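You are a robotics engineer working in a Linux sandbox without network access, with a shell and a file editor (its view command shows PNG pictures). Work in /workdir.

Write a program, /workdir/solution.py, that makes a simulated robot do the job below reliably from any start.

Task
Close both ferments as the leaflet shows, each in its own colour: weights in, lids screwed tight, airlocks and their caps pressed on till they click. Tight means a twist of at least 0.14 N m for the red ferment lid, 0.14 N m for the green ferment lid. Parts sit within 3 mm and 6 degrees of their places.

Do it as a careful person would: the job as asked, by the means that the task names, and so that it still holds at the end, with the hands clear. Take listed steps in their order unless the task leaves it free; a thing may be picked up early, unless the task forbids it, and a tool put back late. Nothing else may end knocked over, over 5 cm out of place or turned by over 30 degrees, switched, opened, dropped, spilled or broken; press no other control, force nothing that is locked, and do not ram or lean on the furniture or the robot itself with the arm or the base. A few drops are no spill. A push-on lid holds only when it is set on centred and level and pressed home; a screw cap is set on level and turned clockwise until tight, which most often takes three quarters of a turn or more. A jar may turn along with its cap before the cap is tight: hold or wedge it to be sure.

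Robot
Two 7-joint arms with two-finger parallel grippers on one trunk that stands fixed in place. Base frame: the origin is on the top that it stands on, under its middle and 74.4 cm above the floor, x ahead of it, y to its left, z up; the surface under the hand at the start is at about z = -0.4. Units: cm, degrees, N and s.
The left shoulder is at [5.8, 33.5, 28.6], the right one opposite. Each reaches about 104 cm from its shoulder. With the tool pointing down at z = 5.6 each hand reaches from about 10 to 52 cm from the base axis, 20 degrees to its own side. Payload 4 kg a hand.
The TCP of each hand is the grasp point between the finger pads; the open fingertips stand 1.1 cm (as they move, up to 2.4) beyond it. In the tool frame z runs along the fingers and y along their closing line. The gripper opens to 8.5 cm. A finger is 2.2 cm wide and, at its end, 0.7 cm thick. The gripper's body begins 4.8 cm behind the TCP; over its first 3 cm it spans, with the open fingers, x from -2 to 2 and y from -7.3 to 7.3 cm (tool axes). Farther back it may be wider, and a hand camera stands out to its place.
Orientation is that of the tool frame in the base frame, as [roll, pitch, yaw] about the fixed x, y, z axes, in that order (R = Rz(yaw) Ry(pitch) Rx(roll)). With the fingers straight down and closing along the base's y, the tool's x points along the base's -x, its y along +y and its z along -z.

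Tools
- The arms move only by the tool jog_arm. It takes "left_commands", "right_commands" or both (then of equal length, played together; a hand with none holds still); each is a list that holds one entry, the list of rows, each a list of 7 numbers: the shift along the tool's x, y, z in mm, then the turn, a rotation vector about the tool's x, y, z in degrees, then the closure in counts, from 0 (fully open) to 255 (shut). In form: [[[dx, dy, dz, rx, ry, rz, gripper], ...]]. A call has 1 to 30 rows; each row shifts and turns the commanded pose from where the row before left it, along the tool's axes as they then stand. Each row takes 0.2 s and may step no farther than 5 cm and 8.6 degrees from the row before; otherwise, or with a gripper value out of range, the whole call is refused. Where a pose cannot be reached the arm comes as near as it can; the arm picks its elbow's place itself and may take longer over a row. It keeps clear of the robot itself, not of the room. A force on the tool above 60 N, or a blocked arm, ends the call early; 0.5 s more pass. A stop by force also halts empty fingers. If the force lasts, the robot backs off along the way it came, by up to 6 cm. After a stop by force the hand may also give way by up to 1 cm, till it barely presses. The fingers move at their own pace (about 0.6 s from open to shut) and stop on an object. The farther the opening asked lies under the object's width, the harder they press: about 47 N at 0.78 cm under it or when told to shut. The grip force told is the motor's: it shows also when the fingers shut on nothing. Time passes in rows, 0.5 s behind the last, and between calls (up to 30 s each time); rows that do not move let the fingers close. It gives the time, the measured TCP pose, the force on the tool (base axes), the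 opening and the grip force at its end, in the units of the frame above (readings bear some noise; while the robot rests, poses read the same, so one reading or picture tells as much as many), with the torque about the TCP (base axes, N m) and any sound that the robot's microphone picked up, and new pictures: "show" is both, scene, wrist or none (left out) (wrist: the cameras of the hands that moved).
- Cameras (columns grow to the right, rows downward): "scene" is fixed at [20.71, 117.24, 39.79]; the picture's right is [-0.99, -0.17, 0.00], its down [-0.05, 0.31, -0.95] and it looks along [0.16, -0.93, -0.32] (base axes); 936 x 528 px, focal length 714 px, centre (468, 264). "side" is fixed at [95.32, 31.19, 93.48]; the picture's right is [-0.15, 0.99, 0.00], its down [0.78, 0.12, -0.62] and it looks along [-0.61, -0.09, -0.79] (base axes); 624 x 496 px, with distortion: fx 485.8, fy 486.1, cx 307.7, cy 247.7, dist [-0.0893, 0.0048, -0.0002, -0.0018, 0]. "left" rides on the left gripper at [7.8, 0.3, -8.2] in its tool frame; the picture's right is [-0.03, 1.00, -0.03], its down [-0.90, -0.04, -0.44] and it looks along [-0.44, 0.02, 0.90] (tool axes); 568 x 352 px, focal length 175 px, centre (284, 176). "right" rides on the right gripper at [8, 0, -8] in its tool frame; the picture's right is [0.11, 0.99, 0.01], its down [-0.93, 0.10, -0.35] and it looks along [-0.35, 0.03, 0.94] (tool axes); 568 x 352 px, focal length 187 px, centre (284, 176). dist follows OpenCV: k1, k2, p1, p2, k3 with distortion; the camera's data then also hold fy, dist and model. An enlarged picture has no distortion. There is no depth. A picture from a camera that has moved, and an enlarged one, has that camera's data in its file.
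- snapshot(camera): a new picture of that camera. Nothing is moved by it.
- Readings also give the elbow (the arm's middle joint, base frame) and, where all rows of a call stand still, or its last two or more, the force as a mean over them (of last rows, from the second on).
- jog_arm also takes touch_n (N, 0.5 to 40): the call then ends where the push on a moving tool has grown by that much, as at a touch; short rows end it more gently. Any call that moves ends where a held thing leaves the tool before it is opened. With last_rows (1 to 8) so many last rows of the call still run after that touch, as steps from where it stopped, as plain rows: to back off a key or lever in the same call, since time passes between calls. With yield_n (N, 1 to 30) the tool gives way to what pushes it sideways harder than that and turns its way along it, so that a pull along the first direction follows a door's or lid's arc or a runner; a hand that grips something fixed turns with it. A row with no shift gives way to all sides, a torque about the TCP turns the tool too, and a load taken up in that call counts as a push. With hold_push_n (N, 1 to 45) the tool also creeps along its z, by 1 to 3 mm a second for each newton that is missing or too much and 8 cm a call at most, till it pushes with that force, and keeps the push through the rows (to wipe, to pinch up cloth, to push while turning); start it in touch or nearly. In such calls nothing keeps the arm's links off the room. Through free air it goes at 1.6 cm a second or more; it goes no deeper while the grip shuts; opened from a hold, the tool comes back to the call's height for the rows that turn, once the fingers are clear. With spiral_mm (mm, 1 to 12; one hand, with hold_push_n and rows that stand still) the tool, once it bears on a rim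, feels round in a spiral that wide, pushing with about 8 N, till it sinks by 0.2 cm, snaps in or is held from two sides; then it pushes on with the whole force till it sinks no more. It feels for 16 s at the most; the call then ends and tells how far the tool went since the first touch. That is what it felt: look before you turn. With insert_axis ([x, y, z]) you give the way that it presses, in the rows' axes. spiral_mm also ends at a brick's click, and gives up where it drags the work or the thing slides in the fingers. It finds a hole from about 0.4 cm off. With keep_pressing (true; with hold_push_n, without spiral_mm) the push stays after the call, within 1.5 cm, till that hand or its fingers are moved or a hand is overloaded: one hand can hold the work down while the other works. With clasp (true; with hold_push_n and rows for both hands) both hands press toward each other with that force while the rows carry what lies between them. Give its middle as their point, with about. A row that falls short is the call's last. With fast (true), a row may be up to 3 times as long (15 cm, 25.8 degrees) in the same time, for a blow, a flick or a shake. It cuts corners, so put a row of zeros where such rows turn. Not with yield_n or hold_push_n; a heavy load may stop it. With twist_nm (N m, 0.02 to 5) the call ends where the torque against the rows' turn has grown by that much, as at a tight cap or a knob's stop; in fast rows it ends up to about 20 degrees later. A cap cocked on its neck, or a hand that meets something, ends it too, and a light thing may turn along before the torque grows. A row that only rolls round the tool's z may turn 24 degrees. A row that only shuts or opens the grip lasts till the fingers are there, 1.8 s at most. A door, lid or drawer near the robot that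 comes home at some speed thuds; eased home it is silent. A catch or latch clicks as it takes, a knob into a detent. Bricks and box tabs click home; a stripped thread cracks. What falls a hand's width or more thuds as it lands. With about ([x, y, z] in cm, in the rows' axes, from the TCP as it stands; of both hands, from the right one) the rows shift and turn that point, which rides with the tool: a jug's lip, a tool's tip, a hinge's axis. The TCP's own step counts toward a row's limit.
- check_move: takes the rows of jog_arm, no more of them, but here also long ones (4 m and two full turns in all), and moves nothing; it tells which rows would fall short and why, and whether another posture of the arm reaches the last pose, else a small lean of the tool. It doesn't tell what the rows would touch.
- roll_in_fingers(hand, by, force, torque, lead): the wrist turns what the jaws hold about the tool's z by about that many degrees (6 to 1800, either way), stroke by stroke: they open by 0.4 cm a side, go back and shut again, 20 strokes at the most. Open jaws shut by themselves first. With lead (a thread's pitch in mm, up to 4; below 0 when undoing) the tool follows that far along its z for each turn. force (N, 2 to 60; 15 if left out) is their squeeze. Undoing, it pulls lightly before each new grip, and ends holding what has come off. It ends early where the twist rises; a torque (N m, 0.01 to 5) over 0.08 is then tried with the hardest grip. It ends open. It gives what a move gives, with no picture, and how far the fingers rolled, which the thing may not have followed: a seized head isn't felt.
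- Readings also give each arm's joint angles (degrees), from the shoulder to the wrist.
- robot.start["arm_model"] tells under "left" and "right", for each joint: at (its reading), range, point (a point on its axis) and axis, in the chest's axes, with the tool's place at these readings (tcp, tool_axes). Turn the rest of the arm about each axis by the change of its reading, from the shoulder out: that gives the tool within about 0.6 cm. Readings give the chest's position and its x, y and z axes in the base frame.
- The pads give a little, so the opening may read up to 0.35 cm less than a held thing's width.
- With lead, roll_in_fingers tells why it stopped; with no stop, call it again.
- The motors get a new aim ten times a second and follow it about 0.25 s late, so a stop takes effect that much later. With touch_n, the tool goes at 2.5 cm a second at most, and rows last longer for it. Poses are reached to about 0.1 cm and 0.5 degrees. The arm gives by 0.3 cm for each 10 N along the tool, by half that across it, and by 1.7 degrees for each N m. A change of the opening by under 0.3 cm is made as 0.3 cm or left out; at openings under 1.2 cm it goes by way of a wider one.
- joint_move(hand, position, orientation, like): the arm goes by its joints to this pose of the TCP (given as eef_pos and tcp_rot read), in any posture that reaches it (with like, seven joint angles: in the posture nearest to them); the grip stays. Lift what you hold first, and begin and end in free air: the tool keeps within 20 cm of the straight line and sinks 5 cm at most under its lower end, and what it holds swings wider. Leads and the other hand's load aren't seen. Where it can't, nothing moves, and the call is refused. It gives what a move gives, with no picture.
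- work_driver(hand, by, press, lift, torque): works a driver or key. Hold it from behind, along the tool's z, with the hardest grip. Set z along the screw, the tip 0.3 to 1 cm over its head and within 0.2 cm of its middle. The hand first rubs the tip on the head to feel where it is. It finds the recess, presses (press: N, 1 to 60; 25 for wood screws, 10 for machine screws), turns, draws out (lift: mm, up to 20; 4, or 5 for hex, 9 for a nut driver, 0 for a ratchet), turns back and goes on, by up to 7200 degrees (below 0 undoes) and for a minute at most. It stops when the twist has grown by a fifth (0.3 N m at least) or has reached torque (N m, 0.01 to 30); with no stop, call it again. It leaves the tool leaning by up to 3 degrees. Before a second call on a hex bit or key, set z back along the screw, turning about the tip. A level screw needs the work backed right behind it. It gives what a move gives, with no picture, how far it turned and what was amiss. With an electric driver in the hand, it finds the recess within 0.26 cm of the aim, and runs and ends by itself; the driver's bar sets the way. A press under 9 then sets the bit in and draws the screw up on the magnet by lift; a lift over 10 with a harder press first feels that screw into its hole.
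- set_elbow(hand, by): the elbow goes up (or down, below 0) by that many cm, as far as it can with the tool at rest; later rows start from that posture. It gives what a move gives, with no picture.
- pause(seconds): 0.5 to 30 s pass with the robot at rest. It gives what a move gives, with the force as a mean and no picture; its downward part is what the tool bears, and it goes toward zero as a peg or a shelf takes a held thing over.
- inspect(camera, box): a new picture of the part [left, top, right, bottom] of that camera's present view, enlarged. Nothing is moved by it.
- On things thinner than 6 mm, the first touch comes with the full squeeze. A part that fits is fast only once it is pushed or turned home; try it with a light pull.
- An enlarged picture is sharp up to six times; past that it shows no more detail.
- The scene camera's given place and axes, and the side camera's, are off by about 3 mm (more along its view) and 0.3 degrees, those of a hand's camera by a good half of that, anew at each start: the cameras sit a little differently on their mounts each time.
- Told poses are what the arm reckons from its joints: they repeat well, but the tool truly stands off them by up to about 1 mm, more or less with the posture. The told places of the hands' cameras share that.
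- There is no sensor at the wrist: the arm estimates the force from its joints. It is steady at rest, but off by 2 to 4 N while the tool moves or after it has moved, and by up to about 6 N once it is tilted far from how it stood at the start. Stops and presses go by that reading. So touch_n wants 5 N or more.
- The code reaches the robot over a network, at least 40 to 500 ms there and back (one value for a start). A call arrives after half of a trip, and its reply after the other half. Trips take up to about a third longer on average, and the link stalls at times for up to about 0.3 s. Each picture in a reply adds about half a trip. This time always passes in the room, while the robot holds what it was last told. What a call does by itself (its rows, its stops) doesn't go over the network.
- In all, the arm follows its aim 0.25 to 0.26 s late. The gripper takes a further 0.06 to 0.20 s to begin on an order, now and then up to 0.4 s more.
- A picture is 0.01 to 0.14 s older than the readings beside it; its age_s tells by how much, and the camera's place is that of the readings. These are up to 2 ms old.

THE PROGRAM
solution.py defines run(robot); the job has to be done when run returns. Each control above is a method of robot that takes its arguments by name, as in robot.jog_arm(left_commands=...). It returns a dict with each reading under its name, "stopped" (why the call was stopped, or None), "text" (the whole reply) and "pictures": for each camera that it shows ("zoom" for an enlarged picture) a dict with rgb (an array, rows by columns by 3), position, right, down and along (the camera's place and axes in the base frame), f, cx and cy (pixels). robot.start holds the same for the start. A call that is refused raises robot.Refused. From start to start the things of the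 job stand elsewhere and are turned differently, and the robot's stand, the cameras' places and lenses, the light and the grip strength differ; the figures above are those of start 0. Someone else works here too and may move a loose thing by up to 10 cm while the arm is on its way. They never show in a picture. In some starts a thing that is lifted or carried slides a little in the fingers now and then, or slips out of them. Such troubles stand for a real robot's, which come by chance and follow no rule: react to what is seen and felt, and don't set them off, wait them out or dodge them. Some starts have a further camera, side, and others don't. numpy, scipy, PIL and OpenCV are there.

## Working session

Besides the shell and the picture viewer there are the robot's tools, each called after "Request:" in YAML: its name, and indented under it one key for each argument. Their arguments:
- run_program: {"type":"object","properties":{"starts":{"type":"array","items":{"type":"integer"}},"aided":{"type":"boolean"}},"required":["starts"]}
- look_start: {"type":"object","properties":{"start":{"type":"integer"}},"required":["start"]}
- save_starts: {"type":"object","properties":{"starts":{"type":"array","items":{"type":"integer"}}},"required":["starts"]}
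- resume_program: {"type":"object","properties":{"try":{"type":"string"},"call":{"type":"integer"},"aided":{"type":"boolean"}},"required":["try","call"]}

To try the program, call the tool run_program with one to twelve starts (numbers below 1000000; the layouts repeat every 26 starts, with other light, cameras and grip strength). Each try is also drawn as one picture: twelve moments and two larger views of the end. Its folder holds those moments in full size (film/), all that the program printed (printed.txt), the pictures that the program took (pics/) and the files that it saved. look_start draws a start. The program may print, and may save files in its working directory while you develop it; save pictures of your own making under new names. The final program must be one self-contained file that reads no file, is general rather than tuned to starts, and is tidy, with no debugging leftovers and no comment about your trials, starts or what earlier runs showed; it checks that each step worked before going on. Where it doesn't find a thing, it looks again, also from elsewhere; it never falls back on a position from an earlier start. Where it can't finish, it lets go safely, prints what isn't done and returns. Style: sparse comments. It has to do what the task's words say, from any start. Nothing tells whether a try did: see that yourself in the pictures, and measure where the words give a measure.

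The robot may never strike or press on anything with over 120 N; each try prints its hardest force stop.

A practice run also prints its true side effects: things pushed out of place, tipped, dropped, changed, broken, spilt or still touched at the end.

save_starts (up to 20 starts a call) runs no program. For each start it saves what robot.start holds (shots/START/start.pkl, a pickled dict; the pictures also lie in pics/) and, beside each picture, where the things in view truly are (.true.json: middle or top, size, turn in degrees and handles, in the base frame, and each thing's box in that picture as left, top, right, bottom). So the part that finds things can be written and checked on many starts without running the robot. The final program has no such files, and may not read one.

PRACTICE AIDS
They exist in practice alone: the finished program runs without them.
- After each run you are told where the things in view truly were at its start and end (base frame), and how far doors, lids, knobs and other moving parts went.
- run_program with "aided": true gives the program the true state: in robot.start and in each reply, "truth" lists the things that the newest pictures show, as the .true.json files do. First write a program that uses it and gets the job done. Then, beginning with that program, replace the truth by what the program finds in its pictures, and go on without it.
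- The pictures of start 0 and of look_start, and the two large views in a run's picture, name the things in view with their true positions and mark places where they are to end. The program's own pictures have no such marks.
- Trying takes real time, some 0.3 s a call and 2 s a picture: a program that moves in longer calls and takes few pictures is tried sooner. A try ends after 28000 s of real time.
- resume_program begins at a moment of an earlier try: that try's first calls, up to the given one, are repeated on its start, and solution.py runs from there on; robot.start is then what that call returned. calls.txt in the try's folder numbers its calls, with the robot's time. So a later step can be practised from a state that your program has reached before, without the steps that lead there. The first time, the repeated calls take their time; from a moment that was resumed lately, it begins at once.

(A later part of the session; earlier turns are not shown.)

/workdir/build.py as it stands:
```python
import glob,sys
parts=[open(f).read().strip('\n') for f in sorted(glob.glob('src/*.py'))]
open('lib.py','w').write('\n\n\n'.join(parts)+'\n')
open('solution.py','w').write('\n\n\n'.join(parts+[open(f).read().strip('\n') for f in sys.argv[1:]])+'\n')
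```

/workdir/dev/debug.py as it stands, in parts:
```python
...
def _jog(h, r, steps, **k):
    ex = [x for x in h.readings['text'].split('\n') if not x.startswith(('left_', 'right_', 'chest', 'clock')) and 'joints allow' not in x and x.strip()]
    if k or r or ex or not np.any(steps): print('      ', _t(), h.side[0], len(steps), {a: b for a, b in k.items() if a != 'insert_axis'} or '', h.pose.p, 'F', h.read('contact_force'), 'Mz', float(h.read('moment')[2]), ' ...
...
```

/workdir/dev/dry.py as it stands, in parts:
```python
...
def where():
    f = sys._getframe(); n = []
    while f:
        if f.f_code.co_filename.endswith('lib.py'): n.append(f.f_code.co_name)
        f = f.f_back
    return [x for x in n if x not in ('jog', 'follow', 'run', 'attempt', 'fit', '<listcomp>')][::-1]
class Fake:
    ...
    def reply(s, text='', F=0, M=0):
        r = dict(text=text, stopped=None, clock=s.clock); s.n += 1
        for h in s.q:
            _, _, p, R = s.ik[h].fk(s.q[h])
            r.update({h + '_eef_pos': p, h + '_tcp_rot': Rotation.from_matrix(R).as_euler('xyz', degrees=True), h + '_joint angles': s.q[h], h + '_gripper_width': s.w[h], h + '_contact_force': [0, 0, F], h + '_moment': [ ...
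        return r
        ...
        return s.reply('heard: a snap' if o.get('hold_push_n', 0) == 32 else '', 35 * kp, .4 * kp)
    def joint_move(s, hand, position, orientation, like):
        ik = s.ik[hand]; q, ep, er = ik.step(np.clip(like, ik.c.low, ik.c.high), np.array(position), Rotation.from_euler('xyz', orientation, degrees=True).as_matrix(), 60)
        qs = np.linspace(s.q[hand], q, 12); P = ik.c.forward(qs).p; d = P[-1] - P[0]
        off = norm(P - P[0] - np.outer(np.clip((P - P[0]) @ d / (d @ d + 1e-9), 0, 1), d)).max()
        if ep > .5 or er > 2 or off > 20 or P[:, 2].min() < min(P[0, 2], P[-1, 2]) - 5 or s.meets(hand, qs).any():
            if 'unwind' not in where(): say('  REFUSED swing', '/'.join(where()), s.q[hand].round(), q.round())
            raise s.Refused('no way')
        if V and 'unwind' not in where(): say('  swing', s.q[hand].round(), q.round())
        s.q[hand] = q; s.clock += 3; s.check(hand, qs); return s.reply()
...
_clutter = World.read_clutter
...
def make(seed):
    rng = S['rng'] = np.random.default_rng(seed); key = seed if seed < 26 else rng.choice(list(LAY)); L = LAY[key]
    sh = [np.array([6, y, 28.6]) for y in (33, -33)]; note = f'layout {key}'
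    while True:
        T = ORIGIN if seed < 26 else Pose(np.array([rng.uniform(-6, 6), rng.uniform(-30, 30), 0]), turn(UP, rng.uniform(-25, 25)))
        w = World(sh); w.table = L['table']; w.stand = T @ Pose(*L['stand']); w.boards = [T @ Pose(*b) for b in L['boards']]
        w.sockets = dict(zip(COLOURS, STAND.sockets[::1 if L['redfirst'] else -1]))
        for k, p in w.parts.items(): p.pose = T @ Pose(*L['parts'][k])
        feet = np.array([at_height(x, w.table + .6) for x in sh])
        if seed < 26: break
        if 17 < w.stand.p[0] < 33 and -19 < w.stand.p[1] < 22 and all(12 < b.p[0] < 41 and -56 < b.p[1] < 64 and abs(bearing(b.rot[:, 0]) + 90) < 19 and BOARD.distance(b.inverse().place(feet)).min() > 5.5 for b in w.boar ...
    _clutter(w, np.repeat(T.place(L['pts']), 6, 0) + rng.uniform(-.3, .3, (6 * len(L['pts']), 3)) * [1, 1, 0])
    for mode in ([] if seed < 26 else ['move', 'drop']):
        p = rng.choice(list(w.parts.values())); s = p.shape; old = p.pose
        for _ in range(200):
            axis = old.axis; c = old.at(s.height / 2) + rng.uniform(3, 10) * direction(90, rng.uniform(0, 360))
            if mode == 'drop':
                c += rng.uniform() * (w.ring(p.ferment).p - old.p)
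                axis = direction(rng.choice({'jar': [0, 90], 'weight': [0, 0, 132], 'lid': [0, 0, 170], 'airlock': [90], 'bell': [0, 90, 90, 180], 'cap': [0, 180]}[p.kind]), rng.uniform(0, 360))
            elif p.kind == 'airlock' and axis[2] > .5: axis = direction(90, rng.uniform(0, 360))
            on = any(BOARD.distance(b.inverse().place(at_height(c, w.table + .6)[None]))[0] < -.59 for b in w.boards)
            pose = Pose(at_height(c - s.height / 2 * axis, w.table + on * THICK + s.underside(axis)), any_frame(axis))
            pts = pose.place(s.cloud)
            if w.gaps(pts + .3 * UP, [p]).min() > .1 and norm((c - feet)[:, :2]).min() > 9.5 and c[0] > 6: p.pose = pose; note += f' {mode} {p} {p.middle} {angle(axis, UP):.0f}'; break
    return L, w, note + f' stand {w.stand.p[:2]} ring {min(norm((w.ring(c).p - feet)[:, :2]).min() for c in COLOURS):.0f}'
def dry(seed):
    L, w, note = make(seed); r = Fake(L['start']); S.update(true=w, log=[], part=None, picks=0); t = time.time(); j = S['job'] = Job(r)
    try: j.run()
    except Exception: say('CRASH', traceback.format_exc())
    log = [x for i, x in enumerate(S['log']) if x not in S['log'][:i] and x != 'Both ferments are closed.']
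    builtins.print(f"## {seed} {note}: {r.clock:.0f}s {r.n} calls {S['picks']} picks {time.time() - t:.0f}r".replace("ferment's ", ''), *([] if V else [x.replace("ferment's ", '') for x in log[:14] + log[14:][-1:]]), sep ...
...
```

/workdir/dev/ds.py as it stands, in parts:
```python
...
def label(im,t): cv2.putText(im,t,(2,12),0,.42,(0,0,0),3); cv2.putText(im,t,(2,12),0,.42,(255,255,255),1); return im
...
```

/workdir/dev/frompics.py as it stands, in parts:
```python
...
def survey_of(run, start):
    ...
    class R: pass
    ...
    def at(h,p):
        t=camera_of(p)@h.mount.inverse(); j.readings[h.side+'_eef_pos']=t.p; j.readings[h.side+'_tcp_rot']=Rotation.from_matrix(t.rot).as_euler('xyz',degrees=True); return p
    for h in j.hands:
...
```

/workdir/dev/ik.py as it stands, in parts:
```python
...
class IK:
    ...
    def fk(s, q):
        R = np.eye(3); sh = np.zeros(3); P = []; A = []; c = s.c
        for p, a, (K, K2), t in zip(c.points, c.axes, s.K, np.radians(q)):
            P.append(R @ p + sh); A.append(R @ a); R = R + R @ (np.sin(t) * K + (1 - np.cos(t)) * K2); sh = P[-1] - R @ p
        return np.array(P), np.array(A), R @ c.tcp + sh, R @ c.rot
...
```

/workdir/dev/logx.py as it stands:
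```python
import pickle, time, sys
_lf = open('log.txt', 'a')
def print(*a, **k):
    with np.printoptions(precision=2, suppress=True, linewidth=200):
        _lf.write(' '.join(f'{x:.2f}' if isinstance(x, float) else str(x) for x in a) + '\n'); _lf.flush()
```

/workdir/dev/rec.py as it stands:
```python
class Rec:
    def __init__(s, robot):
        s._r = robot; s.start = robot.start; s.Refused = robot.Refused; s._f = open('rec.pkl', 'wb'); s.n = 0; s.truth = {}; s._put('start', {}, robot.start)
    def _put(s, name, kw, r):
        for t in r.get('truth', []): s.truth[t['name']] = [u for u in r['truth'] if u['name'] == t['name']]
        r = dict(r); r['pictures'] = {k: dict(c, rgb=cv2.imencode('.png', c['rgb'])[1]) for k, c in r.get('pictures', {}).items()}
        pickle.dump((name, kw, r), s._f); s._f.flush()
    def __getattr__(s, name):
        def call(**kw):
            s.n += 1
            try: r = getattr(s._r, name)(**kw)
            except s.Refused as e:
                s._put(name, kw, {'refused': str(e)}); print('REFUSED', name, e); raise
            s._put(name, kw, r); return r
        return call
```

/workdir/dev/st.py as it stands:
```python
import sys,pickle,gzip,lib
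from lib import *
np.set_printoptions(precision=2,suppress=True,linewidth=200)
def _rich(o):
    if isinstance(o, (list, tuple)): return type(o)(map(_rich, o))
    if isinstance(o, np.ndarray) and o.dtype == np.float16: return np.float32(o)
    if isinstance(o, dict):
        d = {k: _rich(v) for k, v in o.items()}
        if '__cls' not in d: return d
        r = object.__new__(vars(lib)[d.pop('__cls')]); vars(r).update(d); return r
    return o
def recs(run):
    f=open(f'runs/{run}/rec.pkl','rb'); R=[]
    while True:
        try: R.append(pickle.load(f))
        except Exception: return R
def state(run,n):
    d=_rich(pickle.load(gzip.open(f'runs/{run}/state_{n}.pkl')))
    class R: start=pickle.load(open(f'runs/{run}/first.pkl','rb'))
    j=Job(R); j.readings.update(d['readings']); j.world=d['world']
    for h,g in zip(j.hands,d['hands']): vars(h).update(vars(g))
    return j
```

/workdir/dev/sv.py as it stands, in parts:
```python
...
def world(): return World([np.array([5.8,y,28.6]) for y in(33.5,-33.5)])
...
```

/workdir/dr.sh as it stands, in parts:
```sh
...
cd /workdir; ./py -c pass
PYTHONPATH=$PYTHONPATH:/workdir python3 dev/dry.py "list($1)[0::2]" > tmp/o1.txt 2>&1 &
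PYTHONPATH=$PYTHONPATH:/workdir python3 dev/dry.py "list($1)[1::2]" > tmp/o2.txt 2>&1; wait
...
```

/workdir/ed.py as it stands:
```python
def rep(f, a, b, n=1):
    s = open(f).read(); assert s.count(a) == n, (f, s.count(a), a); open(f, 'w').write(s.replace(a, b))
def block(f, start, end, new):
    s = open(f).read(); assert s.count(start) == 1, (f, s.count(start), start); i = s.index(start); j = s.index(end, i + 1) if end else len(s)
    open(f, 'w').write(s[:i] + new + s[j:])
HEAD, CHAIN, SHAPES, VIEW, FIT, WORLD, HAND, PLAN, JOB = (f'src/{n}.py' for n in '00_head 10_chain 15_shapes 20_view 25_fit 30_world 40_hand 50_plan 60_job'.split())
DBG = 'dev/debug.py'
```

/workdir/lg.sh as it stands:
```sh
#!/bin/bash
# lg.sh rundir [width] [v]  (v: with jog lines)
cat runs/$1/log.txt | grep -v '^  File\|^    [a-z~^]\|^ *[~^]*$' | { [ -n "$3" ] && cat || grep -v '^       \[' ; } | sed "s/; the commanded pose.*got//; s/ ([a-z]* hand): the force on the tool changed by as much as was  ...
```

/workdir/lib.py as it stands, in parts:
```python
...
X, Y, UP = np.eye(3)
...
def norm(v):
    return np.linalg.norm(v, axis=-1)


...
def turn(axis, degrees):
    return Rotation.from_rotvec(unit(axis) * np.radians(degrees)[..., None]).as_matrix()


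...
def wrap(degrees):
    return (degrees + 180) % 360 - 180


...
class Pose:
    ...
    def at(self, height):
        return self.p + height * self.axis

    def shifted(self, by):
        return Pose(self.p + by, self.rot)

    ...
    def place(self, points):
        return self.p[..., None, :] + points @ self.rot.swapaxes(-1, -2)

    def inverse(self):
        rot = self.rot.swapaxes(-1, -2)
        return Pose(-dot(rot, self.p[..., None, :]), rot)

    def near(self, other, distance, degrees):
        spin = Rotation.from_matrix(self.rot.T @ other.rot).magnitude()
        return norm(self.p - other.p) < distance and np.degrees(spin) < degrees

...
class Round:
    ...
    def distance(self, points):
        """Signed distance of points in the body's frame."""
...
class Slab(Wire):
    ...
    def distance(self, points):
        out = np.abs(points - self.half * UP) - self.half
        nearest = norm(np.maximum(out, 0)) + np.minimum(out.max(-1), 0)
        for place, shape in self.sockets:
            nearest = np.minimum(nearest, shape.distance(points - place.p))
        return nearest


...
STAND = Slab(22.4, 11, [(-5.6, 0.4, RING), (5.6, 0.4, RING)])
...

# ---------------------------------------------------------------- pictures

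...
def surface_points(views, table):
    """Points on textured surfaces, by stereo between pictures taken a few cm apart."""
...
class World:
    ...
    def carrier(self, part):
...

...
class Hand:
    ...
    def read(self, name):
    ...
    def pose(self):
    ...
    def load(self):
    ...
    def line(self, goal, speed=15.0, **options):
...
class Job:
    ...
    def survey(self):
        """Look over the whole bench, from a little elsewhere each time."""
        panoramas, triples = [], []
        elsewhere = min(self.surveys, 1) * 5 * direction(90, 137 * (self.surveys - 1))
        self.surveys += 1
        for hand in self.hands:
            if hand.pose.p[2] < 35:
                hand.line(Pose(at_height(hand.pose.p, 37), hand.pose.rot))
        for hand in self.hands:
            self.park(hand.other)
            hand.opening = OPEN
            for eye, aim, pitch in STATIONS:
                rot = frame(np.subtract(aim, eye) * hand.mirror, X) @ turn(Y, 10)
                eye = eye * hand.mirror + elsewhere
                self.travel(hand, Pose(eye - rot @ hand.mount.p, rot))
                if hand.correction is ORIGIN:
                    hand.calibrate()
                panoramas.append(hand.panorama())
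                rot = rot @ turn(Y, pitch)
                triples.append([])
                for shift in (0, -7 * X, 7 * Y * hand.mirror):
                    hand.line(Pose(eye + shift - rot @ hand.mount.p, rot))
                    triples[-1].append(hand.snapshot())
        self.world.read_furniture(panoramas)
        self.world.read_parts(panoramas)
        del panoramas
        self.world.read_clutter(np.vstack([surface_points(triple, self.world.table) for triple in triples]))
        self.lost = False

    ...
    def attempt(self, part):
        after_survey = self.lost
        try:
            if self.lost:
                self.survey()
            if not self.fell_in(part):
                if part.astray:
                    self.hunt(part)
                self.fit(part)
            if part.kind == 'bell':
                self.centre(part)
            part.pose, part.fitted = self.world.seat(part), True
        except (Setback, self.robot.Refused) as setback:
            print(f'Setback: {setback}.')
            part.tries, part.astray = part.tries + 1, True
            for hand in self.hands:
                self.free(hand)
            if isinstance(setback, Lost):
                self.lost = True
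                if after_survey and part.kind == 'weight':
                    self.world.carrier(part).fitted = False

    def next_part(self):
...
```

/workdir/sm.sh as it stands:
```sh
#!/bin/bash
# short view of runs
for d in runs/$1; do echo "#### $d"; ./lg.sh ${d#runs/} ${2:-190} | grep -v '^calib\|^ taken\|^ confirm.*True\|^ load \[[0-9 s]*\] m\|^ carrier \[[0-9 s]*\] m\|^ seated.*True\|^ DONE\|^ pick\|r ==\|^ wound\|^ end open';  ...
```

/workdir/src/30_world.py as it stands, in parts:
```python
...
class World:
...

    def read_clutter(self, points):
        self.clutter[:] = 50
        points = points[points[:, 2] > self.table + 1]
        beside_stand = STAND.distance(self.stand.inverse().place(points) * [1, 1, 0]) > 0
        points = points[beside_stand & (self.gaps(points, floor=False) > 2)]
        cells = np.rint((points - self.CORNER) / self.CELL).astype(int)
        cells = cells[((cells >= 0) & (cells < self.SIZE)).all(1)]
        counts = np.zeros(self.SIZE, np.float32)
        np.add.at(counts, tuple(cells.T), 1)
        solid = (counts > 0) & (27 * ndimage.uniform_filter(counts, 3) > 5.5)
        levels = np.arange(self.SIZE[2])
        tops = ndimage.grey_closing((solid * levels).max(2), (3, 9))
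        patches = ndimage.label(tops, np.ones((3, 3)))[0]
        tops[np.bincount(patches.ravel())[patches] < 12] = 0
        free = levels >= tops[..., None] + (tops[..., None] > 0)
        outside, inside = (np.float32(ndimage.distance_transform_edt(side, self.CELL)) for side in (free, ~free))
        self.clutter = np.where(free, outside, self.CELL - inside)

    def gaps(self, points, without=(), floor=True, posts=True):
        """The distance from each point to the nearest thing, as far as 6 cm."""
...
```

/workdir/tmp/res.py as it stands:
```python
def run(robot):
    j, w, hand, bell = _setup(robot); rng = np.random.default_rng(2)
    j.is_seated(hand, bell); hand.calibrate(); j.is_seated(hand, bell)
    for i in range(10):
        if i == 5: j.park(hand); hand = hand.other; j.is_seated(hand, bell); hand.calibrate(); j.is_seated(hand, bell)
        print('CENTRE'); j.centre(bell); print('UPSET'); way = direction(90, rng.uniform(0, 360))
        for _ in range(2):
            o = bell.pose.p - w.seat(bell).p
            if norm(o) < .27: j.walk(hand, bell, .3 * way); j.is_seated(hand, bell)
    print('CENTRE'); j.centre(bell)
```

View /workdir/tmp/a.png

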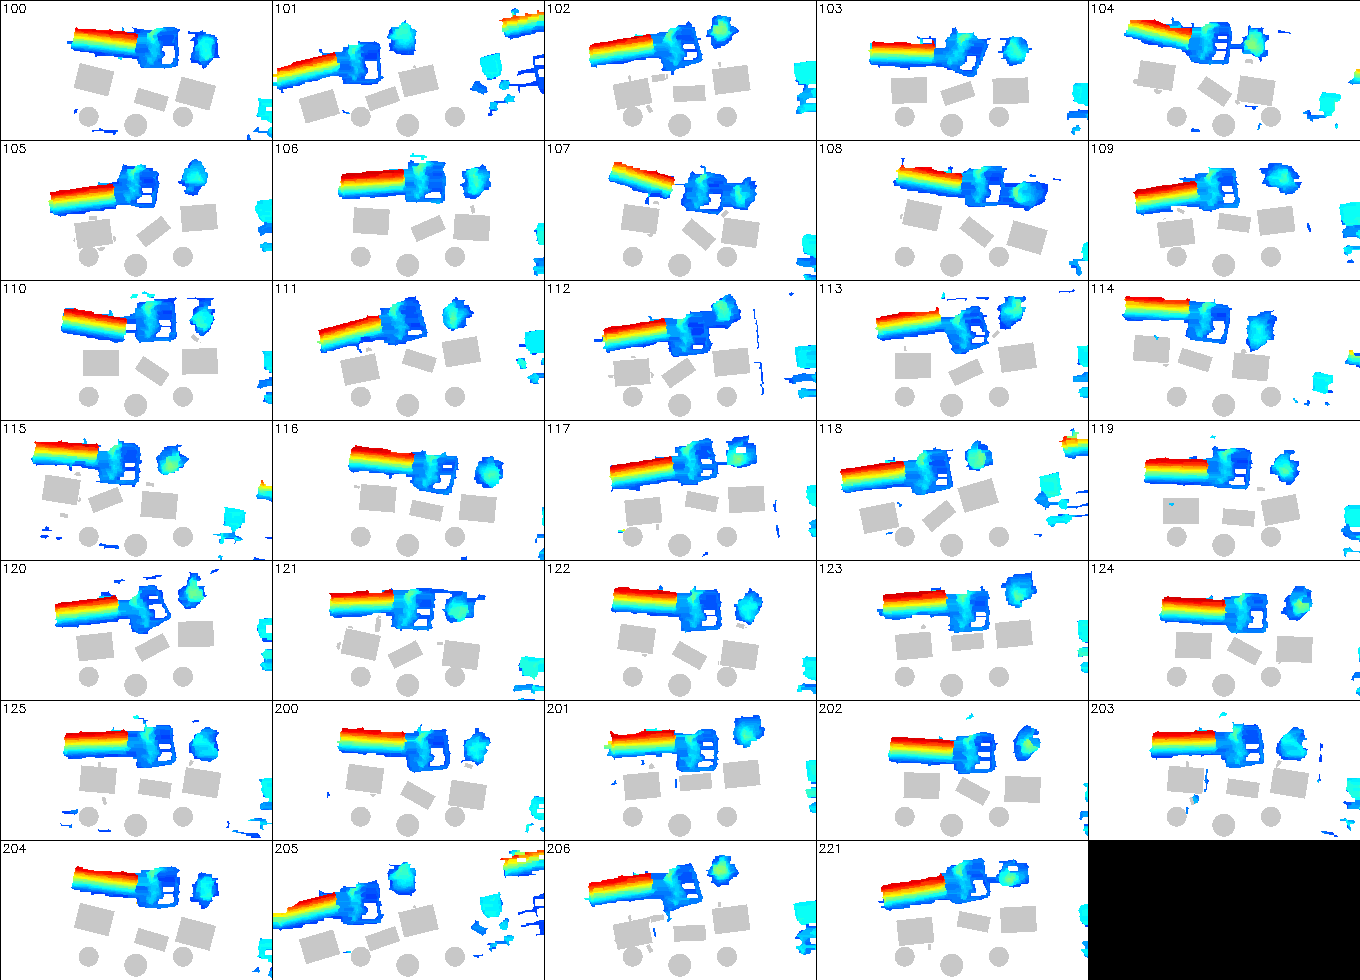

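```bash
cd /workdir && cat > tmp/e.py <<'E'
from ed import *
block(WORLD,'    def read_clutter(self, points):','        free = levels >= tops','''    def read_clutter(self, clouds):
        """Raise obstacles from these clouds of surface points; a small one has to show in two of them."""
        self.clutter[:] = 50
        counts = np.zeros(self.SIZE, np.float32)
        footprints = []
        for points in clouds:
            points = points[points[:, 2] > self.table + 1]
            beside_stand = STAND.distance(self.stand.inverse().place(points) * [1, 1, 0]) > 0
            points = points[beside_stand & (self.gaps(points, floor=False) > 2)]
            cells = np.rint((points - self.CORNER) / self.CELL).astype(int)
            cells = cells[((cells >= 0) & (cells < self.SIZE)).all(1)]
            np.add.at(counts, tuple(cells.T), 1)
            footprints.append(tuple(cells.T[:2]))
        solid = (counts > 0) & (27 * ndimage.uniform_filter(counts, 3) > 5.5)
        levels = np.arange(self.SIZE[2])
        tops = ndimage.grey_closing((solid * levels).max(2), (3, 9))
        patches, count = ndimage.label(tops, np.ones((3, 3)))
        witnesses = sum(np.bincount(patches[cells], minlength=count + 1) > 9 for cells in footprints)
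        tops[(np.bincount(patches.ravel()) < np.where(witnesses > 1, 12, 100))[patches]] = 0
''')
rep(JOB,'self.world.read_clutter(np.vstack([surface_points(triple, self.world.table) for triple in triples]))','self.world.read_clutter([surface_points(triple, self.world.table) for triple in triples])')
rep('dev/dry.py',"_clutter(w, np.repeat(T.place(L['pts']), 6, 0) + rng.uniform(-.3, .3, (6 * len(L['pts']), 3)) * [1, 1, 0])","_clutter(w, np.swapaxes((np.repeat(T.place(L['pts']), 6, 0) + rng.uniform(-.3, .3, (6 * len(L['pts']), 3)) * [1, 1, 0]).reshape(-1, 2, 3), 0, 1))")
rep('dev/dry.py',"    def joint_move(s, hand","""    def check_move(s, left_commands=None, right_commands=None):
        h = 'left' if left_commands else 'right'; _, _, p, R = s.ik[h].fk(s.q[h])
        for i, r in enumerate((left_commands or right_commands)[0]):
            assert i < 30
            p = p + R @ np.array(r[:3]) / 10; R = R @ Rotation.from_rotvec(r[3:6], degrees=True).as_matrix()
            if min(norm((p + 8 * R[:, 0] - k.c.shoulder)[:2]) for k in s.ik.values()) < 10: return dict(text=f'would fall short: row {i + 1}')
        return dict(text='')
    def joint_move(s, hand""")
E
cat ed.py; ./e; grep -n -A26 "def read_clutter" src/30_world.py | tail -8; ./py tmp/t.py 1
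```

```text
def rep(f, a, b, n=1):
    s = open(f).read(); assert s.count(a) == n, (f, s.count(a), a); open(f, 'w').write(s.replace(a, b))
def block(f, start, end, new):
    s = open(f).read(); assert s.count(start) == 1, (f, s.count(start), start); i = s.index(start); j = s.index(end, i + 1) if end else len(s)
    open(f, 'w').write(s[:i] + new + s[j:])
HEAD, CHAIN, SHAPES, VIEW, FIT, WORLD, HAND, PLAN, JOB = (f'src/{n}.py' for n in '00_head 10_chain 15_shapes 20_view 25_fit 30_world 40_hand 50_plan 60_job'.split())
DBG = 'dev/debug.py'
unused: [] long: [] lines 1992
179-        free = levels >= tops[..., None] + (tops[..., None] > 0)
180-        outside, inside = (np.float32(ndimage.distance_transform_edt(side, self.CELL)) for side in (free, ~free))
181-        self.clutter = np.where(free, outside, self.CELL - inside)
182-
183-    def gaps(self, points, without=(), floor=True, posts=True):
184-        """The distance from each point to the nearest thing, as far as 6 cm."""
185-        flat = points.reshape(-1, 3)
186-        cells = (flat - self.CORNER) / self.CELL
```

View /workdir/tmp/a.png

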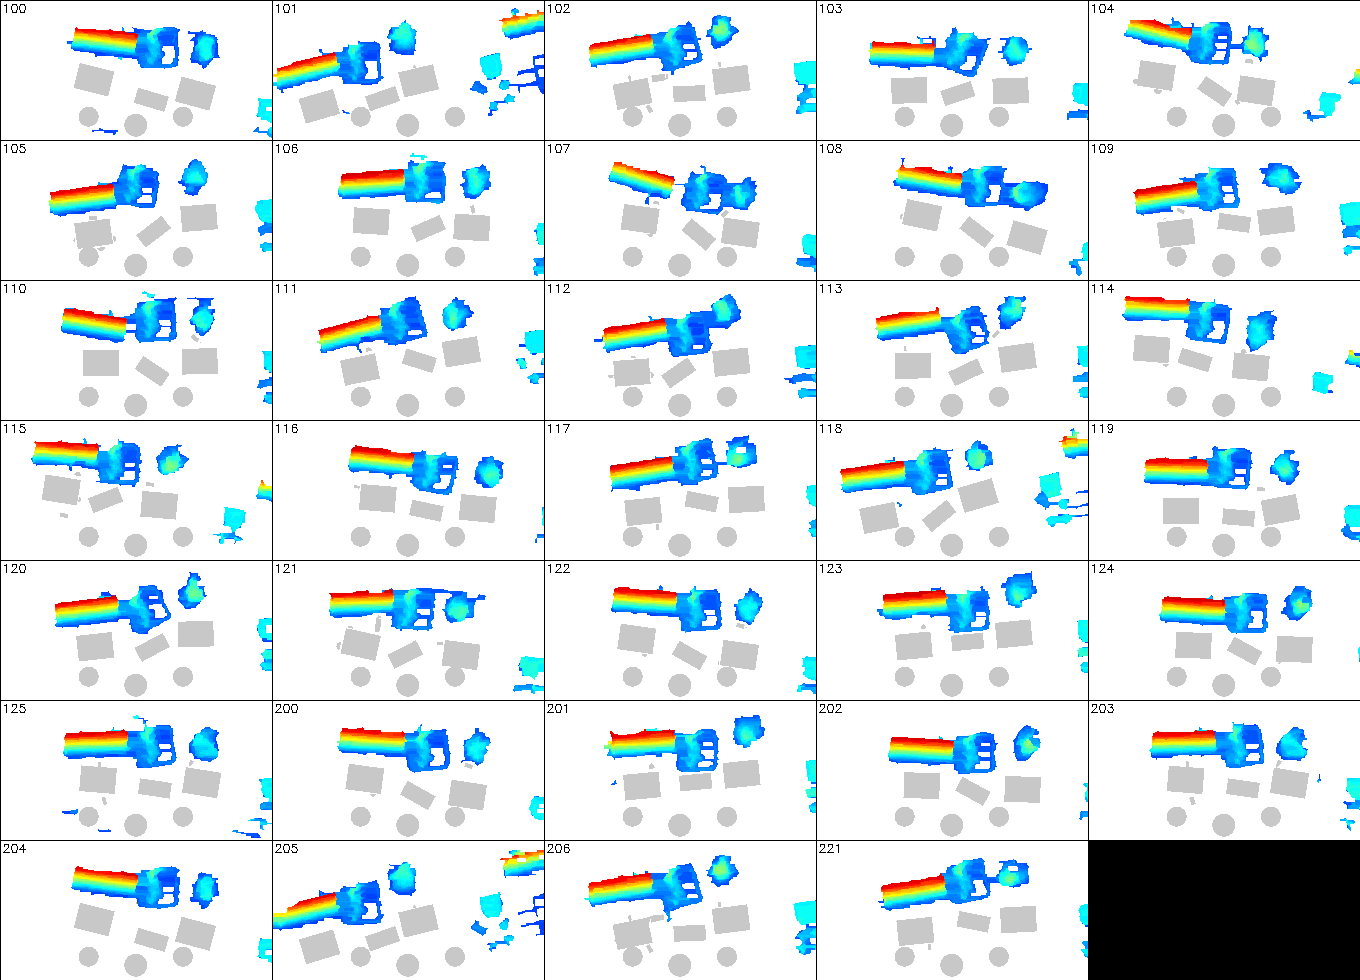

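```bash
cd /workdir && cat > tmp/e.py <<'E'
from ed import *
rep(JOB,'''            if isinstance(setback, Lost):
                self.lost = True
                if after_survey and part.kind == 'weight':
                    self.world.carrier(part).fitted = False
''','''            self.lost |= isinstance(setback, Lost) or part.tries % 3 == 0
            if isinstance(setback, Lost) and after_survey and part.kind == 'weight':
                self.world.carrier(part).fitted = False
''')
rep(DBG,"and 'joints allow' not in x","and 'joints allow' not in x and 'head pan' not in x")
E
./e; echo "RESUME='/workdir/runs/040_start205/state_254.pkl'" > tmp/res.py; python3 build.py dev/logx.py dev/rec.py dev/debug.py tmp/res.py
```

```text
unused: [] long: [] lines 1991
```

Request:
resume_program:
  try: "040_start205"
  call: 254
  aided: true

```text
start 205: the program ran to its end; ended at 954 s after 394 calls; force stops 0; side effects: none; picture: runs/044_start205/film.png
truly, at the start (base frame, cm): ferment stand middle [18.6, 17.7, 0.8], turned -71.0 degrees; chilli jar middle [19.8, 52.1, 6.1], turned 6.0 degrees; pickle weight middle [8.4, 52.6, 1.8], turned -167.0 degrees; airlock bell middle [12.5, 58.6, 2.3], turned 33.0 degrees; gherkin jar middle [37.4, -14.5, 6.1], turned -83.0 degrees; pickle weight middle [28.5, -16.9, 1.8], turned -77.0 degrees; airlock bell middle [40.8, -4.6, 1.1], turned 128.0 degrees; red ferment lid middle [10.4, 65.9, 1.4], turned 170.0 degrees; red airlock middle [20.1, 65.9, 2.0], turned -17.0 degrees; red airlock cap middle [15.9, 74.7, 1.0], turned -21.0 degrees; green ferment lid middle [26.4, -8.2, 1.4], turned -77.0 degrees; green airlock middle [35.4, -6.1, 4.6], turned -77.0 degrees; green airlock cap middle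 [23.3, 0.3, 1.0], turned 62.0 degrees; ferment leaflet middle [39.6, 70.5, 12.4], turned -77.0 degrees; butter muslin middle [44.7, 36.4, 2.4], its own corners [[31.5, 37.9, 3.1], [41.0, 28.5, -0.4], [46.4, 25.0, 1.2], [44.5, 37.0, 5.7]], 28% lying open; gherkin board middle [30.9, -7.6, 0.4], turned -77.0 degrees
truly, at the end (base frame, cm): ferment stand middle [18.6, 17.7, 0.8], turned -71.0 degrees; chilli jar middle [16.9, 23.2, 6.4], turned -107.0 degrees; pickle weight middle [16.9, 23.3, 9.9], turned 93.0 degrees; airlock bell middle [16.9, 23.1, 16.8], turned -21.0 degrees; gherkin jar middle [20.6, 12.5, 6.4], turned -85.0 degrees; pickle weight middle [20.4, 12.7, 9.9], turned -125.0 degrees; airlock bell middle [20.6, 12.5, 16.8], turned 111.0 degrees; red ferment lid middle [16.9, 23.2, 11.9], turned -100.0 degrees; red airlock middle [16.9, 23.2, 15.9], turned 34.0 degrees; red airlock cap middle [16.9, 23.2, 20.0], turned -129.0 degrees; green ferment lid middle [20.6, 12.5, 11.9], turned 163.0 degrees; green airlock middle [20.6, 12.5, 15.9], turned -72.0 degrees; green airlock cap middle [20.6, 12.5, 20.0], turned 66.0 degrees; little honey jar middle [18.0, -70.3, 2.6], turned -69.0 degrees; mint tea caddy middle [28.1, -67.4, 2.7], turned -87.0 degrees; ferment leaflet middle [39.6, 70.5, 12.4], turned -77.0 degrees
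```

```bash
cd /workdir && python3 build.py; d=$(ls runs | tail -1); ./lg.sh $d 200 v | awk '/== red lid/{p=1} /== green lid/{p=0} p' | awk '/carrier/{p=1} p' | grep -v ' r 1 \['; ./sm.sh $d
```

```text
 carrier [297 493s] m 0.29 0.51 moved [-0.1 0.06 0.01] at [16.87 23.1 6.37] tilt 0.0 err [-0.13 0.1 -0.03] true tilt 0
 load [299 495s] m 0.82 0.83 0.82 moved [-0.03 0. -0.61] 1.00 at [16.74 23.11 16.26] tilt 1.2 err [ 0.04 0.01 -0.04] true tilt 1
 [303 502s] r 13 t8 [16.98 23.08 12.88] F [ 1.8 -1.2 1.9] Mz 0.10 w 6.05 43.00 j7 -63 ["stopped in row 13 TOUCH"] short 0.49
 [304 503s] r 4 t8 [16.92 23.13 12.9 ] F [ 2.3 -0.2 2. ] Mz 0.14 w 6.05 42.10 j7 -63 ["stopped in row 4 TOUCH"] short 0.51
 [306 506s] r 12 {'hold_push_n': 13} [16.95 23.18 12.78] F [ 0.7 -3.5 14.3] Mz 0.18 w 6.05 42.50 j7 -144 short 0.39
 [318 520s] r 17 {'hold_push_n': 13} [16.88 23.22 13.26] F [ 0.4 -1.5 13.3] Mz 0.05 w 6.05 42.10 j7 -140 short 0.28
 [332 536s] r 17 {'hold_push_n': 13} [16.84 23.19 13.04] F [ 1.3 -1.2 11.3] Mz -0.08 w 6.09 42.40 j7 -142 short 0.06
 [347 550s] r 13 {'hold_push_n': 13} [16.98 23.24 13.01] F [ 1.3 -2. 14. ] Mz 0.19 w 6.09 35.10 j7 -133 short 0.03
 wound 444.00
 [364 566s] r 9 t8 [16.87 23.1 14.79] F [0.8 0. 1.8] Mz 0.32 w 3.67 0.30 j7 -77 ["stopped in row 9 TOUCH"]
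 [365 568s] r 4 t8 [16.86 23.11 14.79] F [ 0.6 -0.9 0.4] Mz 0.24 w 3.67 0.10 j7 -77 ["stopped in row 4 TOUCH"]
 [366 570s] r 4 {'hold_push_n': 35, 'keep_pressing': True} [17. 23.21 14.68] F [ 0.3 -6.2 31.8] Mz 0.31 w 3.89 7.00 j7 -87 
 [367 572s] r 4 {'hold_push_n': 35, 'keep_pressing': True} [17.1 23.23 14.63] F [ 4.2 -6.2 36.8] Mz 0.11 w 3.97 8.70 j7 -98 
 [368 573s] r 4 {'hold_push_n': 35, 'keep_pressing': True} [17.28 23.18 14.7 ] F [ 5.8 -7.2 33.5] Mz 0.27 w 3.63 7.80 j7 -108 
 [369 574s] r 4 {'hold_push_n': 35, 'keep_pressing': True} [17.44 23.1 14.66] F [ 5.7 -9.4 35.5] Mz 0.45 w 3.67 7.90 j7 -119 
 [370 575s] r 3 [16.93 23.05 15.64] F [-0.5 -0.2 -0.6] Mz 0.08 w 3.76 0.30 j7 -119 ['stopped in row 3 (right hand): the held thing left the tool; the commanded pose is now the measured one']
 tight [371 576s] [0.28 0.09] turned 451.00
 DONE [371 576s] true foot on carrier [ 0. 0. 10.25] tilt 0 yaw -100.00 -106.00
#### runs/044_start205
 tight [371 576s] [0.28 0.09] turned 451.00
 tight [454 679s] [0.27 0.09] turned 451.00
Both ferments are closed.
[648 954s] END 1010.22
```

```bash
cd /workdir && cat dev/wt.py; ls runs/*/rec.pkl | tr '\n' ' ' | sed 's/runs\///g; s/\/rec.pkl//g'; cat > tmp/t.py <<'E'
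import sys; sys.path.insert(0,'dev')
from st import *
import glob
for run in ('040_start203','040_start205','044_start205'):
    R=recs(run); last={}
    print('##',run)
    for n,(name,kw,r) in enumerate(R):
        T=r.get('truth',[])
        if not r.get('pictures'): continue
        for jar in [t for t in T if t['name'] in('chilli jar','gherkin jar')]:
            for w in [t for t in T if t['name']=='pickle weight']:
                d=np.subtract(w['centre'],jar['centre'])
                if norm(d[:2])<1 and d[2]<4:
                    s=f"{d[:2]} jar yaw {jar['yaw']:.0f} rel {wrap(w['yaw']-jar['yaw']):.0f}"
                    if last.get(jar['name'])!=s: print(n,jar['name'][:4],s,w['tilt']); last[jar['name']]=s
E
./py tmp/t.py
```

```text
import sys; sys.path.insert(0,'dev')
from ds import *
import glob
for d in sum((sorted(glob.glob('runs/'+a)) for a in sys.argv[1:]),[]):
    if not os.path.exists(d+'/rec.pkl'): continue
    R=readrec(d)
    for jar,inner in(('chilli jar','pickle weight'),('gherkin jar','pickle weight'),('red airlock','airlock bell'),('green airlock','airlock bell')):
        last=None; out=[]
        for i,(n,k,x) in enumerate(R):
            T=x.get('truth',[]); j=[t for t in T if t['name']==jar]
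            if not j: continue
            w=[t for t in T if t['name']==inner and norm(np.subtract(t['centre'],j[0]['centre'])-[0,0,3.5 if 'jar' in jar else .9])<.7]
            if not w: continue
            o=np.subtract(w[0]['centre'],j[0]['centre'])[:2]
            if last is None or norm(o-last)>.15: out.append(f'{i}:{o}'+('T' if 'touch_n' in k else 'P' if 'hold_push_n' in k else '')); last=o
        if out: print(d[5:],jar,' '.join(out),'end',o,w and w[0]['tilt'])
010_start10 010_start14 010_start15 010_start18 010_start33 010_start37 011_start0 011_start10 013_start10 013_start13 014_start10 015_start10 016_start10 017_start0 017_start16 017_start17 018_start1 018_start16 018_start17 019_start19 019_start3 019_start8 020_start2 020_start4 020_start5 020_start7 020_start8 020_start9 021_start8 022_start11 022_start12 022_start13 022_start14 022_start15 022_start6 022_start9 023_start0 023_start10 023_start11 023_start18 023_start19 023_start3 023_start53 023_start60 024_start3 026_start22 026_start23 026_start24 029_start23 030_start22 030_start23 030_start24 030_start48 030_start49 030_start50 031_start50 036_start117 037_start117 038_start117 040_start203 040_start205 044_start205 ## 040_start203
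186 chil [0. 0.] jar yaw 101 rel 30 0
223 gher [0.  0.1] jar yaw 20 rel -24 0
288 chil [-0.1  0. ] jar yaw 79 rel 30 0
288 gher [0. 0.] jar yaw 20 rel -24 0
373 chil [0. 0.] jar yaw 79 rel 29 0
373 gher [-0.1  0.2] jar yaw -25 rel -22 0
462 gher [-0.1  0.3] jar yaw -25 rel -22 0
601 chil [0. 0.] jar yaw 78 rel 30 0
601 gher [-0.1  0.2] jar yaw -25 rel -22 0
## 040_start205
213 chil [-0.1  0. ] jar yaw -79 rel -159 0
252 gher [-0.2  0.1] jar yaw -66 rel -38 0
343 chil [-0.2  0. ] jar yaw -84 rel -159 0
343 gher [-0.2  0. ] jar yaw -66 rel -38 0
410 gher [-0.1  0.2] jar yaw -92 rel -38 0
## 044_start205
0 chil [-0.1  0. ] jar yaw -79 rel -159 0
0 gher [-0.2  0.1] jar yaw -66 rel -38 0
120 chil [0.  0.1] jar yaw -106 rel -160 0
206 gher [-0.2  0.1] jar yaw -85 rel -40 0
261 gher [-0.2  0.2] jar yaw -85 rel -40 0
289 chil [0.  0.1] jar yaw -106 rel -161 0
356 chil [0.  0.1] jar yaw -107 rel -160 0
```

```bash
cd /workdir && cat > tmp/t.py <<'E'
import sys; sys.path.insert(0,'dev')
from st import *
import glob
A=[];B=[]
for d in sorted(glob.glob('runs/02[0-9]*/rec.pkl')+glob.glob('runs/030*/rec.pkl')+glob.glob('runs/04*/rec.pkl')):
    run=d.split('/')[1]; R=recs(run)
    for name in('chilli jar','gherkin jar'):
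        seq=[]
        for n,(nm,kw,r) in enumerate(R):
            T=r.get('truth',[])
            for jar in [t for t in T if t['name']==name]:
                for w in [t for t in T if t['name']=='pickle weight']:
                    d=np.subtract(w['centre'],jar['centre'])
                    if norm(d[:2])<1 and 3<d[2]<3.7: seq.append((n,(d@turn(UP,jar['yaw']))[:2],bool(r.get('pictures'))))
        if len(seq)>60:
            ch=[f"{b[0]}{'' if b[2] else '*'}:{b[1]}" for a,b in itertools.pairwise(seq) if norm(a[1]-b[1])>.17]
            A.append(seq[0][1]);B.append(seq[-1][1])
            if ch or norm(seq[-1][1])>.2: print(run,name[:4],seq[0][1],seq[-1][1],*ch)
A=np.array(A);B=np.array(B); print(len(A),np.sqrt((A**2).mean()),np.sqrt((B**2).mean()),np.sqrt(((A-B)**2).mean()))
E
./py tmp/t.py
```

```text
020_start2 chil [-0.05 -0.09] [-0.2 -0.1] 198*:[0.05 0.09] 263*:[-0.18 -0.13]
020_start5 chil [0. 0.] [0. 0.] 513*:[0. 0.]
020_start5 gher [0. 0.] [-0.1 -0.1] 235*:[-0.14  0.02]
020_start7 gher [0. 0.] [-0.09  0.05] 481*:[0.14 0.04]
020_start8 chil [0. 0.] [0.01 0.1 ] 205*:[-0.04  0.14]
020_start8 gher [-0.12  0.07] [0. 0.] 261*:[-0.07 -0.12]
022_start12 gher [ 0.04 -0.09] [-0.03 -0.1 ] 323*:[-0.09 -0.04]
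022_start13 chil [0.  0.1] [-0.19 -0.07] 262*:[-0.1 -0.1]
022_start14 chil [-0.14 -0.02] [ 0.17 -0.14]
022_start15 gher [-0.1   0.02] [ 0.14 -0.17] 364*:[ 0.14 -0.25]
022_start6 gher [0. 0.] [-0.05  0.13] 226*:[0.08 0.06]
023_start0 gher [0. 0.] [0. 0.] 260*:[0.02 0.1 ]
023_start11 chil [-0.1 -0.1] [-0.18 -0.08] 201*:[-0.2 -0.1]
023_start3 chil [0. 0.] [ 0.21 -0.08]
023_start3 gher [ 0.08 -0.05] [-0.1 -0.1] 401*:[-0.15 -0.26] 433*:[-0.1 -0.1]
024_start3 chil [ 0.21 -0.08] [ 0.21 -0.08]
026_start22 chil [ 0.02 -0.1 ] [ 0.06 -0.08] 197*:[ 0.21 -0.06] 198*:[ 0.02 -0.1 ]
026_start22 gher [0. 0.] [-0.2  -0.09] 449*:[-0.14 -0.01]
026_start24 gher [0.11 0.09] [-0.14  0.03] 293*:[0.11 0.19] 294*:[-0.1   0.01]
030_start22 chil [ 0.11 -0.09] [-0.06  0.08] 201*:[-0.11  0.09]
030_start22 gher [0.02 0.1 ] [-0.02  0.1 ] 282*:[-0.02 -0.1 ] 283*:[0.02 0.1 ]
030_start23 chil [ 0.1  -0.02] [ 0.22 -0.02] 305*:[ 0.3  -0.05]
030_start23 gher [-0.09  0.04] [-0.1  0. ] 420*:[-0.2   0.01]
030_start24 chil [-0.05 -0.13] [0. 0.] 189*:[ 0.04 -0.09]
030_start24 gher [-0.02  0.1 ] [ 0.06 -0.08] 223*:[ 0.12 -0.08]
030_start48 chil [0.01 0.1 ] [0.09 0.04] 193*:[0.11 0.09]
030_start48 gher [0.19 0.12] [ 0.05 -0.09] 373*:[ 0.31 -0.07]
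030_start49 chil [0. 0.] [0.01 0.1 ] 316*:[-0.02  0.22]
030_start49 gher [ 0.22 -0.  ] [-0.  -0.1] 245*:[-0.09  0.05] 246*:[ 0.18 -0.09]
030_start50 gher [0.01 0.1 ] [-0.05  0.09] 350*:[-0.01 -0.1 ] 351*:[0.01 0.1 ]
040_start203 chil [-0.1   0.02] [0. 0.] 181*:[-0.08  0.12]
040_start203 gher [-0.09  0.04] [-0.18  0.14] 328*:[-0.15  0.16]
040_start205 chil [-0.1   0.02] [-0.02 -0.2 ] 206*:[ 0.08 -0.12] 303*:[-0.06 -0.29]
040_start205 gher [0. 0.] [-0.2  -0.11] 406*:[-0.2  -0.11]
044_start205 chil [-0.02 -0.1 ] [-0.1  -0.03] 78*:[-0.13 -0.18] 116*:[-0.1  -0.03]
044_start205 gher [-0.17 -0.14] [-0.22 -0.18]
64 0.07756046028744301 0.09960860906568274 0.11132483463566466
```

```bash
cd /workdir && cat > tmp/t.py <<'E'
import sys; sys.path.insert(0,'dev')
from st import *
for run,name,c in(('040_start205','chilli',303),('040_start203','gherkin',328),('030_start23','chilli',305),('022_start15','gherkin',364),('030_start48','gherkin',373),('020_start2','chilli',263),('040_start205','gherkin',246)):
    R=recs(run); print('##',run,name)
    for n in range(c-3,c+4):
        nm,kw,r=R[n]; T=r.get('truth',[])
        for jar in [t for t in T if t['name']==name+' jar']:
            for w in [t for t in T if t['name']=='pickle weight']:
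                d=np.subtract(w['centre'],jar['centre']); side='left' if 'left_commands' in kw else 'right'
                if norm(d[:2])<1: print(n,nm[:3],[k for k in kw if 'comm' not in k],jar['centre'][:2],jar['yaw'],w['centre'][:2],w['yaw'],r.get(side+'_eef_pos'),r.get(side+'_gripper_width'))
E
./py tmp/t.py
```

```text
## 040_start205 chilli
300 jog [] [17.0, 23.0] -79.0 [16.9, 23.0] 122.0 [16.94, 22.98, 14.37] 6.05
301 jog [] [17.0, 23.0] -79.0 [16.9, 23.0] 122.0 [16.95, 23.06, 14.32] 6.05
302 jog [] [17.0, 23.0] -79.0 [16.9, 23.0] 122.0 [16.85, 23.14, 14.35] 6.05
303 jog ['touch_n'] [17.0, 23.2] -78.0 [16.7, 23.2] 122.0 [16.98, 23.19, 12.9] 6.05
304 jog ['touch_n'] [16.9, 23.2] -78.0 [16.7, 23.1] 123.0 [16.93, 23.17, 12.9] 6.05
305 jog ['hold_push_n'] [16.9, 23.2] -79.0 [16.7, 23.2] 122.0 [16.89, 23.16, 12.77] 6.05
306 jog [] [16.9, 23.2] -79.0 [16.7, 23.2] 122.0 [16.89, 23.14, 12.76] 7.43
## 040_start203 gherkin
325 jog [] [25.2, -19.1] 20.0 [25.2, -19.1] -4.0 [25.11, -19.08, 15.21] 6.09
326 jog [] [25.2, -19.1] 20.0 [25.2, -19.1] -4.0 [25.03, -19.2, 15.33] 6.09
327 jog [] [25.2, -19.1] 20.0 [25.2, -19.1] -4.0 [24.99, -19.05, 15.33] 6.09
328 jog ['touch_n'] [25.1, -19.0] 20.0 [24.9, -18.9] -3.0 [25.06, -19.02, 13.85] 6.09
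329 jog ['touch_n'] [25.1, -19.0] 20.0 [24.9, -19.0] -3.0 [25.09, -19.03, 13.84] 6.09
330 jog ['hold_push_n'] [25.1, -19.0] 20.0 [24.9, -18.9] -3.0 [25.13, -18.96, 13.67] 6.03
331 jog [] [25.1, -19.0] 20.0 [24.9, -18.9] -3.0 [25.11, -18.96, 13.67] 7.45
## 030_start23 chilli
302 jog [] [17.2, 23.0] -80.0 [17.2, 22.9] 125.0 [17.21, 22.91, 15.05] 6.04
303 jog [] [17.2, 23.0] -80.0 [17.2, 22.9] 125.0 [17.19, 22.92, 15.07] 6.04
304 jog [] [17.2, 23.0] -80.0 [17.2, 22.9] 125.0 [17.08, 22.96, 15.08] 6.04
305 jog ['touch_n'] [17.2, 23.0] -80.0 [17.2, 22.7] 125.0 [17.16, 23.0, 13.71] 6.04
306 jog ['touch_n'] [17.2, 23.0] -80.0 [17.2, 22.7] 125.0 [17.16, 22.99, 13.71] 6.04
307 jog ['hold_push_n'] [17.2, 23.0] -81.0 [17.2, 22.8] 124.0 [17.13, 23.12, 13.57] 6.04
308 jog [] [17.2, 23.0] -81.0 [17.2, 22.8] 124.0 [17.13, 23.08, 13.56] 7.51
## 022_start15 gherkin
361 jog ['touch_n'] [19.0, -16.0] -74.0 [18.8, -16.1] -8.0 [18.99, -15.89, 14.0] 6.07
362 jog ['touch_n'] [19.0, -16.0] -74.0 [18.8, -16.1] -7.0 [18.99, -15.82, 14.02] 6.07
363 jog ['hold_push_n'] [19.0, -15.9] -74.0 [18.9, -15.9] -8.0 [18.97, -15.9, 13.81] 6.07
364 jog [] [19.0, -15.9] -74.0 [18.8, -16.1] -8.0 [18.97, -15.92, 13.82] 7.47
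365 jog [] [19.0, -15.9] -74.0 [18.8, -16.1] -8.0 [18.91, -15.85, 17.57] 7.47
366 jog [] [19.0, -15.9] -74.0 [18.8, -16.1] -8.0 [18.91, -15.85, 17.55] 7.47
367 jog [] [19.0, -15.9] -74.0 [18.8, -16.1] -8.0 [18.93, -15.76, 17.48] 7.47
## 030_start48 gherkin
370 jog [] [17.0, -16.9] -98.0 [17.1, -17.0] -62.0 [17.14, -17.11, 16.94] 6.09
371 ins ['camera', 'box'] [17.0, -16.9] -98.0 [17.1, -17.0] -62.0 None None
372 jog [] [17.0, -16.9] -98.0 [17.1, -17.0] -62.0 [17.11, -17.04, 15.11] 6.09
373 jog ['touch_n'] [17.0, -16.9] -95.0 [16.9, -17.2] -59.0 [17.12, -16.99, 13.79] 6.09
374 jog ['touch_n'] [17.0, -17.0] -95.0 [17.0, -17.2] -59.0 [17.15, -17.08, 13.79] 6.09
375 jog ['hold_push_n'] [17.1, -17.0] -96.0 [17.0, -17.2] -60.0 [17.02, -16.94, 13.56] 6.09
376 jog [] [17.0, -16.9] -95.0 [17.0, -17.1] -60.0 [17.0, -16.91, 13.56] 7.55
## 020_start2 chilli
260 jog [] [23.6, -9.3] 29.0 [23.5, -9.3] 141.0 [23.66, -9.52, 15.83] 6.08
261 jog [] [23.6, -9.3] 29.0 [23.5, -9.3] 141.0 [23.57, -9.32, 15.88] 6.08
262 jog [] [23.6, -9.3] 29.0 [23.5, -9.3] 141.0 [23.58, -9.43, 15.92] 6.08
263 jog ['touch_n'] [23.6, -9.3] 29.0 [23.5, -9.5] 141.0 [23.6, -9.32, 14.43] 6.08
264 jog ['touch_n'] [23.6, -9.3] 29.0 [23.5, -9.5] 141.0 [23.62, -9.32, 14.42] 6.08
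265 jog ['hold_push_n'] [23.7, -9.3] 29.0 [23.5, -9.4] 140.0 [23.62, -9.33, 14.22] 6.08
266 jog [] [23.7, -9.3] 29.0 [23.5, -9.4] 140.0 [23.61, -9.34, 14.22] 7.44
## 040_start205 gherkin
243 jog [] [20.6, 12.5] -64.0 [20.6, 12.5] -103.0 [20.52, 12.61, 16.94] 1.41
244 jog ['touch_n'] [20.6, 12.5] -64.0 [20.6, 12.5] -103.0 [20.52, 12.6, 12.59] 1.41
245 jog [] [20.6, 12.5] -64.0 [20.6, 12.5] -103.0 [20.51, 12.57, 12.67] 1.41
246 jog [] [20.6, 12.5] -64.0 [20.6, 12.5] -103.0 [20.5, 12.57, 12.64] 1.41
247 jog [] [20.6, 12.5] -64.0 [20.5, 12.5] -103.0 [20.42, 12.64, 12.73] 1.41
248 jog [] [20.6, 12.5] -64.0 [20.5, 12.6] -102.0 [20.54, 12.72, 12.76] 1.89
249 jog [] [20.6, 12.5] -66.0 [20.4, 12.6] -104.0 [20.5, 12.77, 16.77] 1.95
```

```bash
cd /workdir && cat > dev/probe3.py <<'E'
def setup(robot, run):
    import pickle
    np.set_printoptions(precision=2, suppress=True, linewidth=200)
    class R: start = pickle.load(open(f'/workdir/runs/{run}/first.pkl', 'rb'))
    j = Job(R); j.readings.update(robot.start); j.robot = robot
    for h in j.hands: h.robot = robot
    H = min(j.hands, key=lambda h: h.pose.p[2]); H.opening = 5.2
    def show(tag=''):
        T = j.readings['truth']; near = lambda s: min([t for t in T if s in t['name']], key=lambda t: norm((H.pose.p - t['centre'])[:2]))
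        jar, w, l = near('jar'), near('weight'), near('lid'); c = np.array(jar['centre'])
        print(tag, H.pose.p, H.read('contact_force'), 'jar', c, jar['tilt'], jar['yaw'], 'w', (w['centre'] - c)[:2], 'lid', l['centre'] - c, l['tilt'], l['yaw'])
    return j, H, show
def run(robot):
    j, H, show = setup(robot, '040_start205'); show()
    p = H.pose
    for dz in np.arange(.5, 1.55, .1): H.line(p.shifted(-dz * UP), 0.8); show()
E
python3 build.py dev/probe3.py
```

```text
(no output)
```

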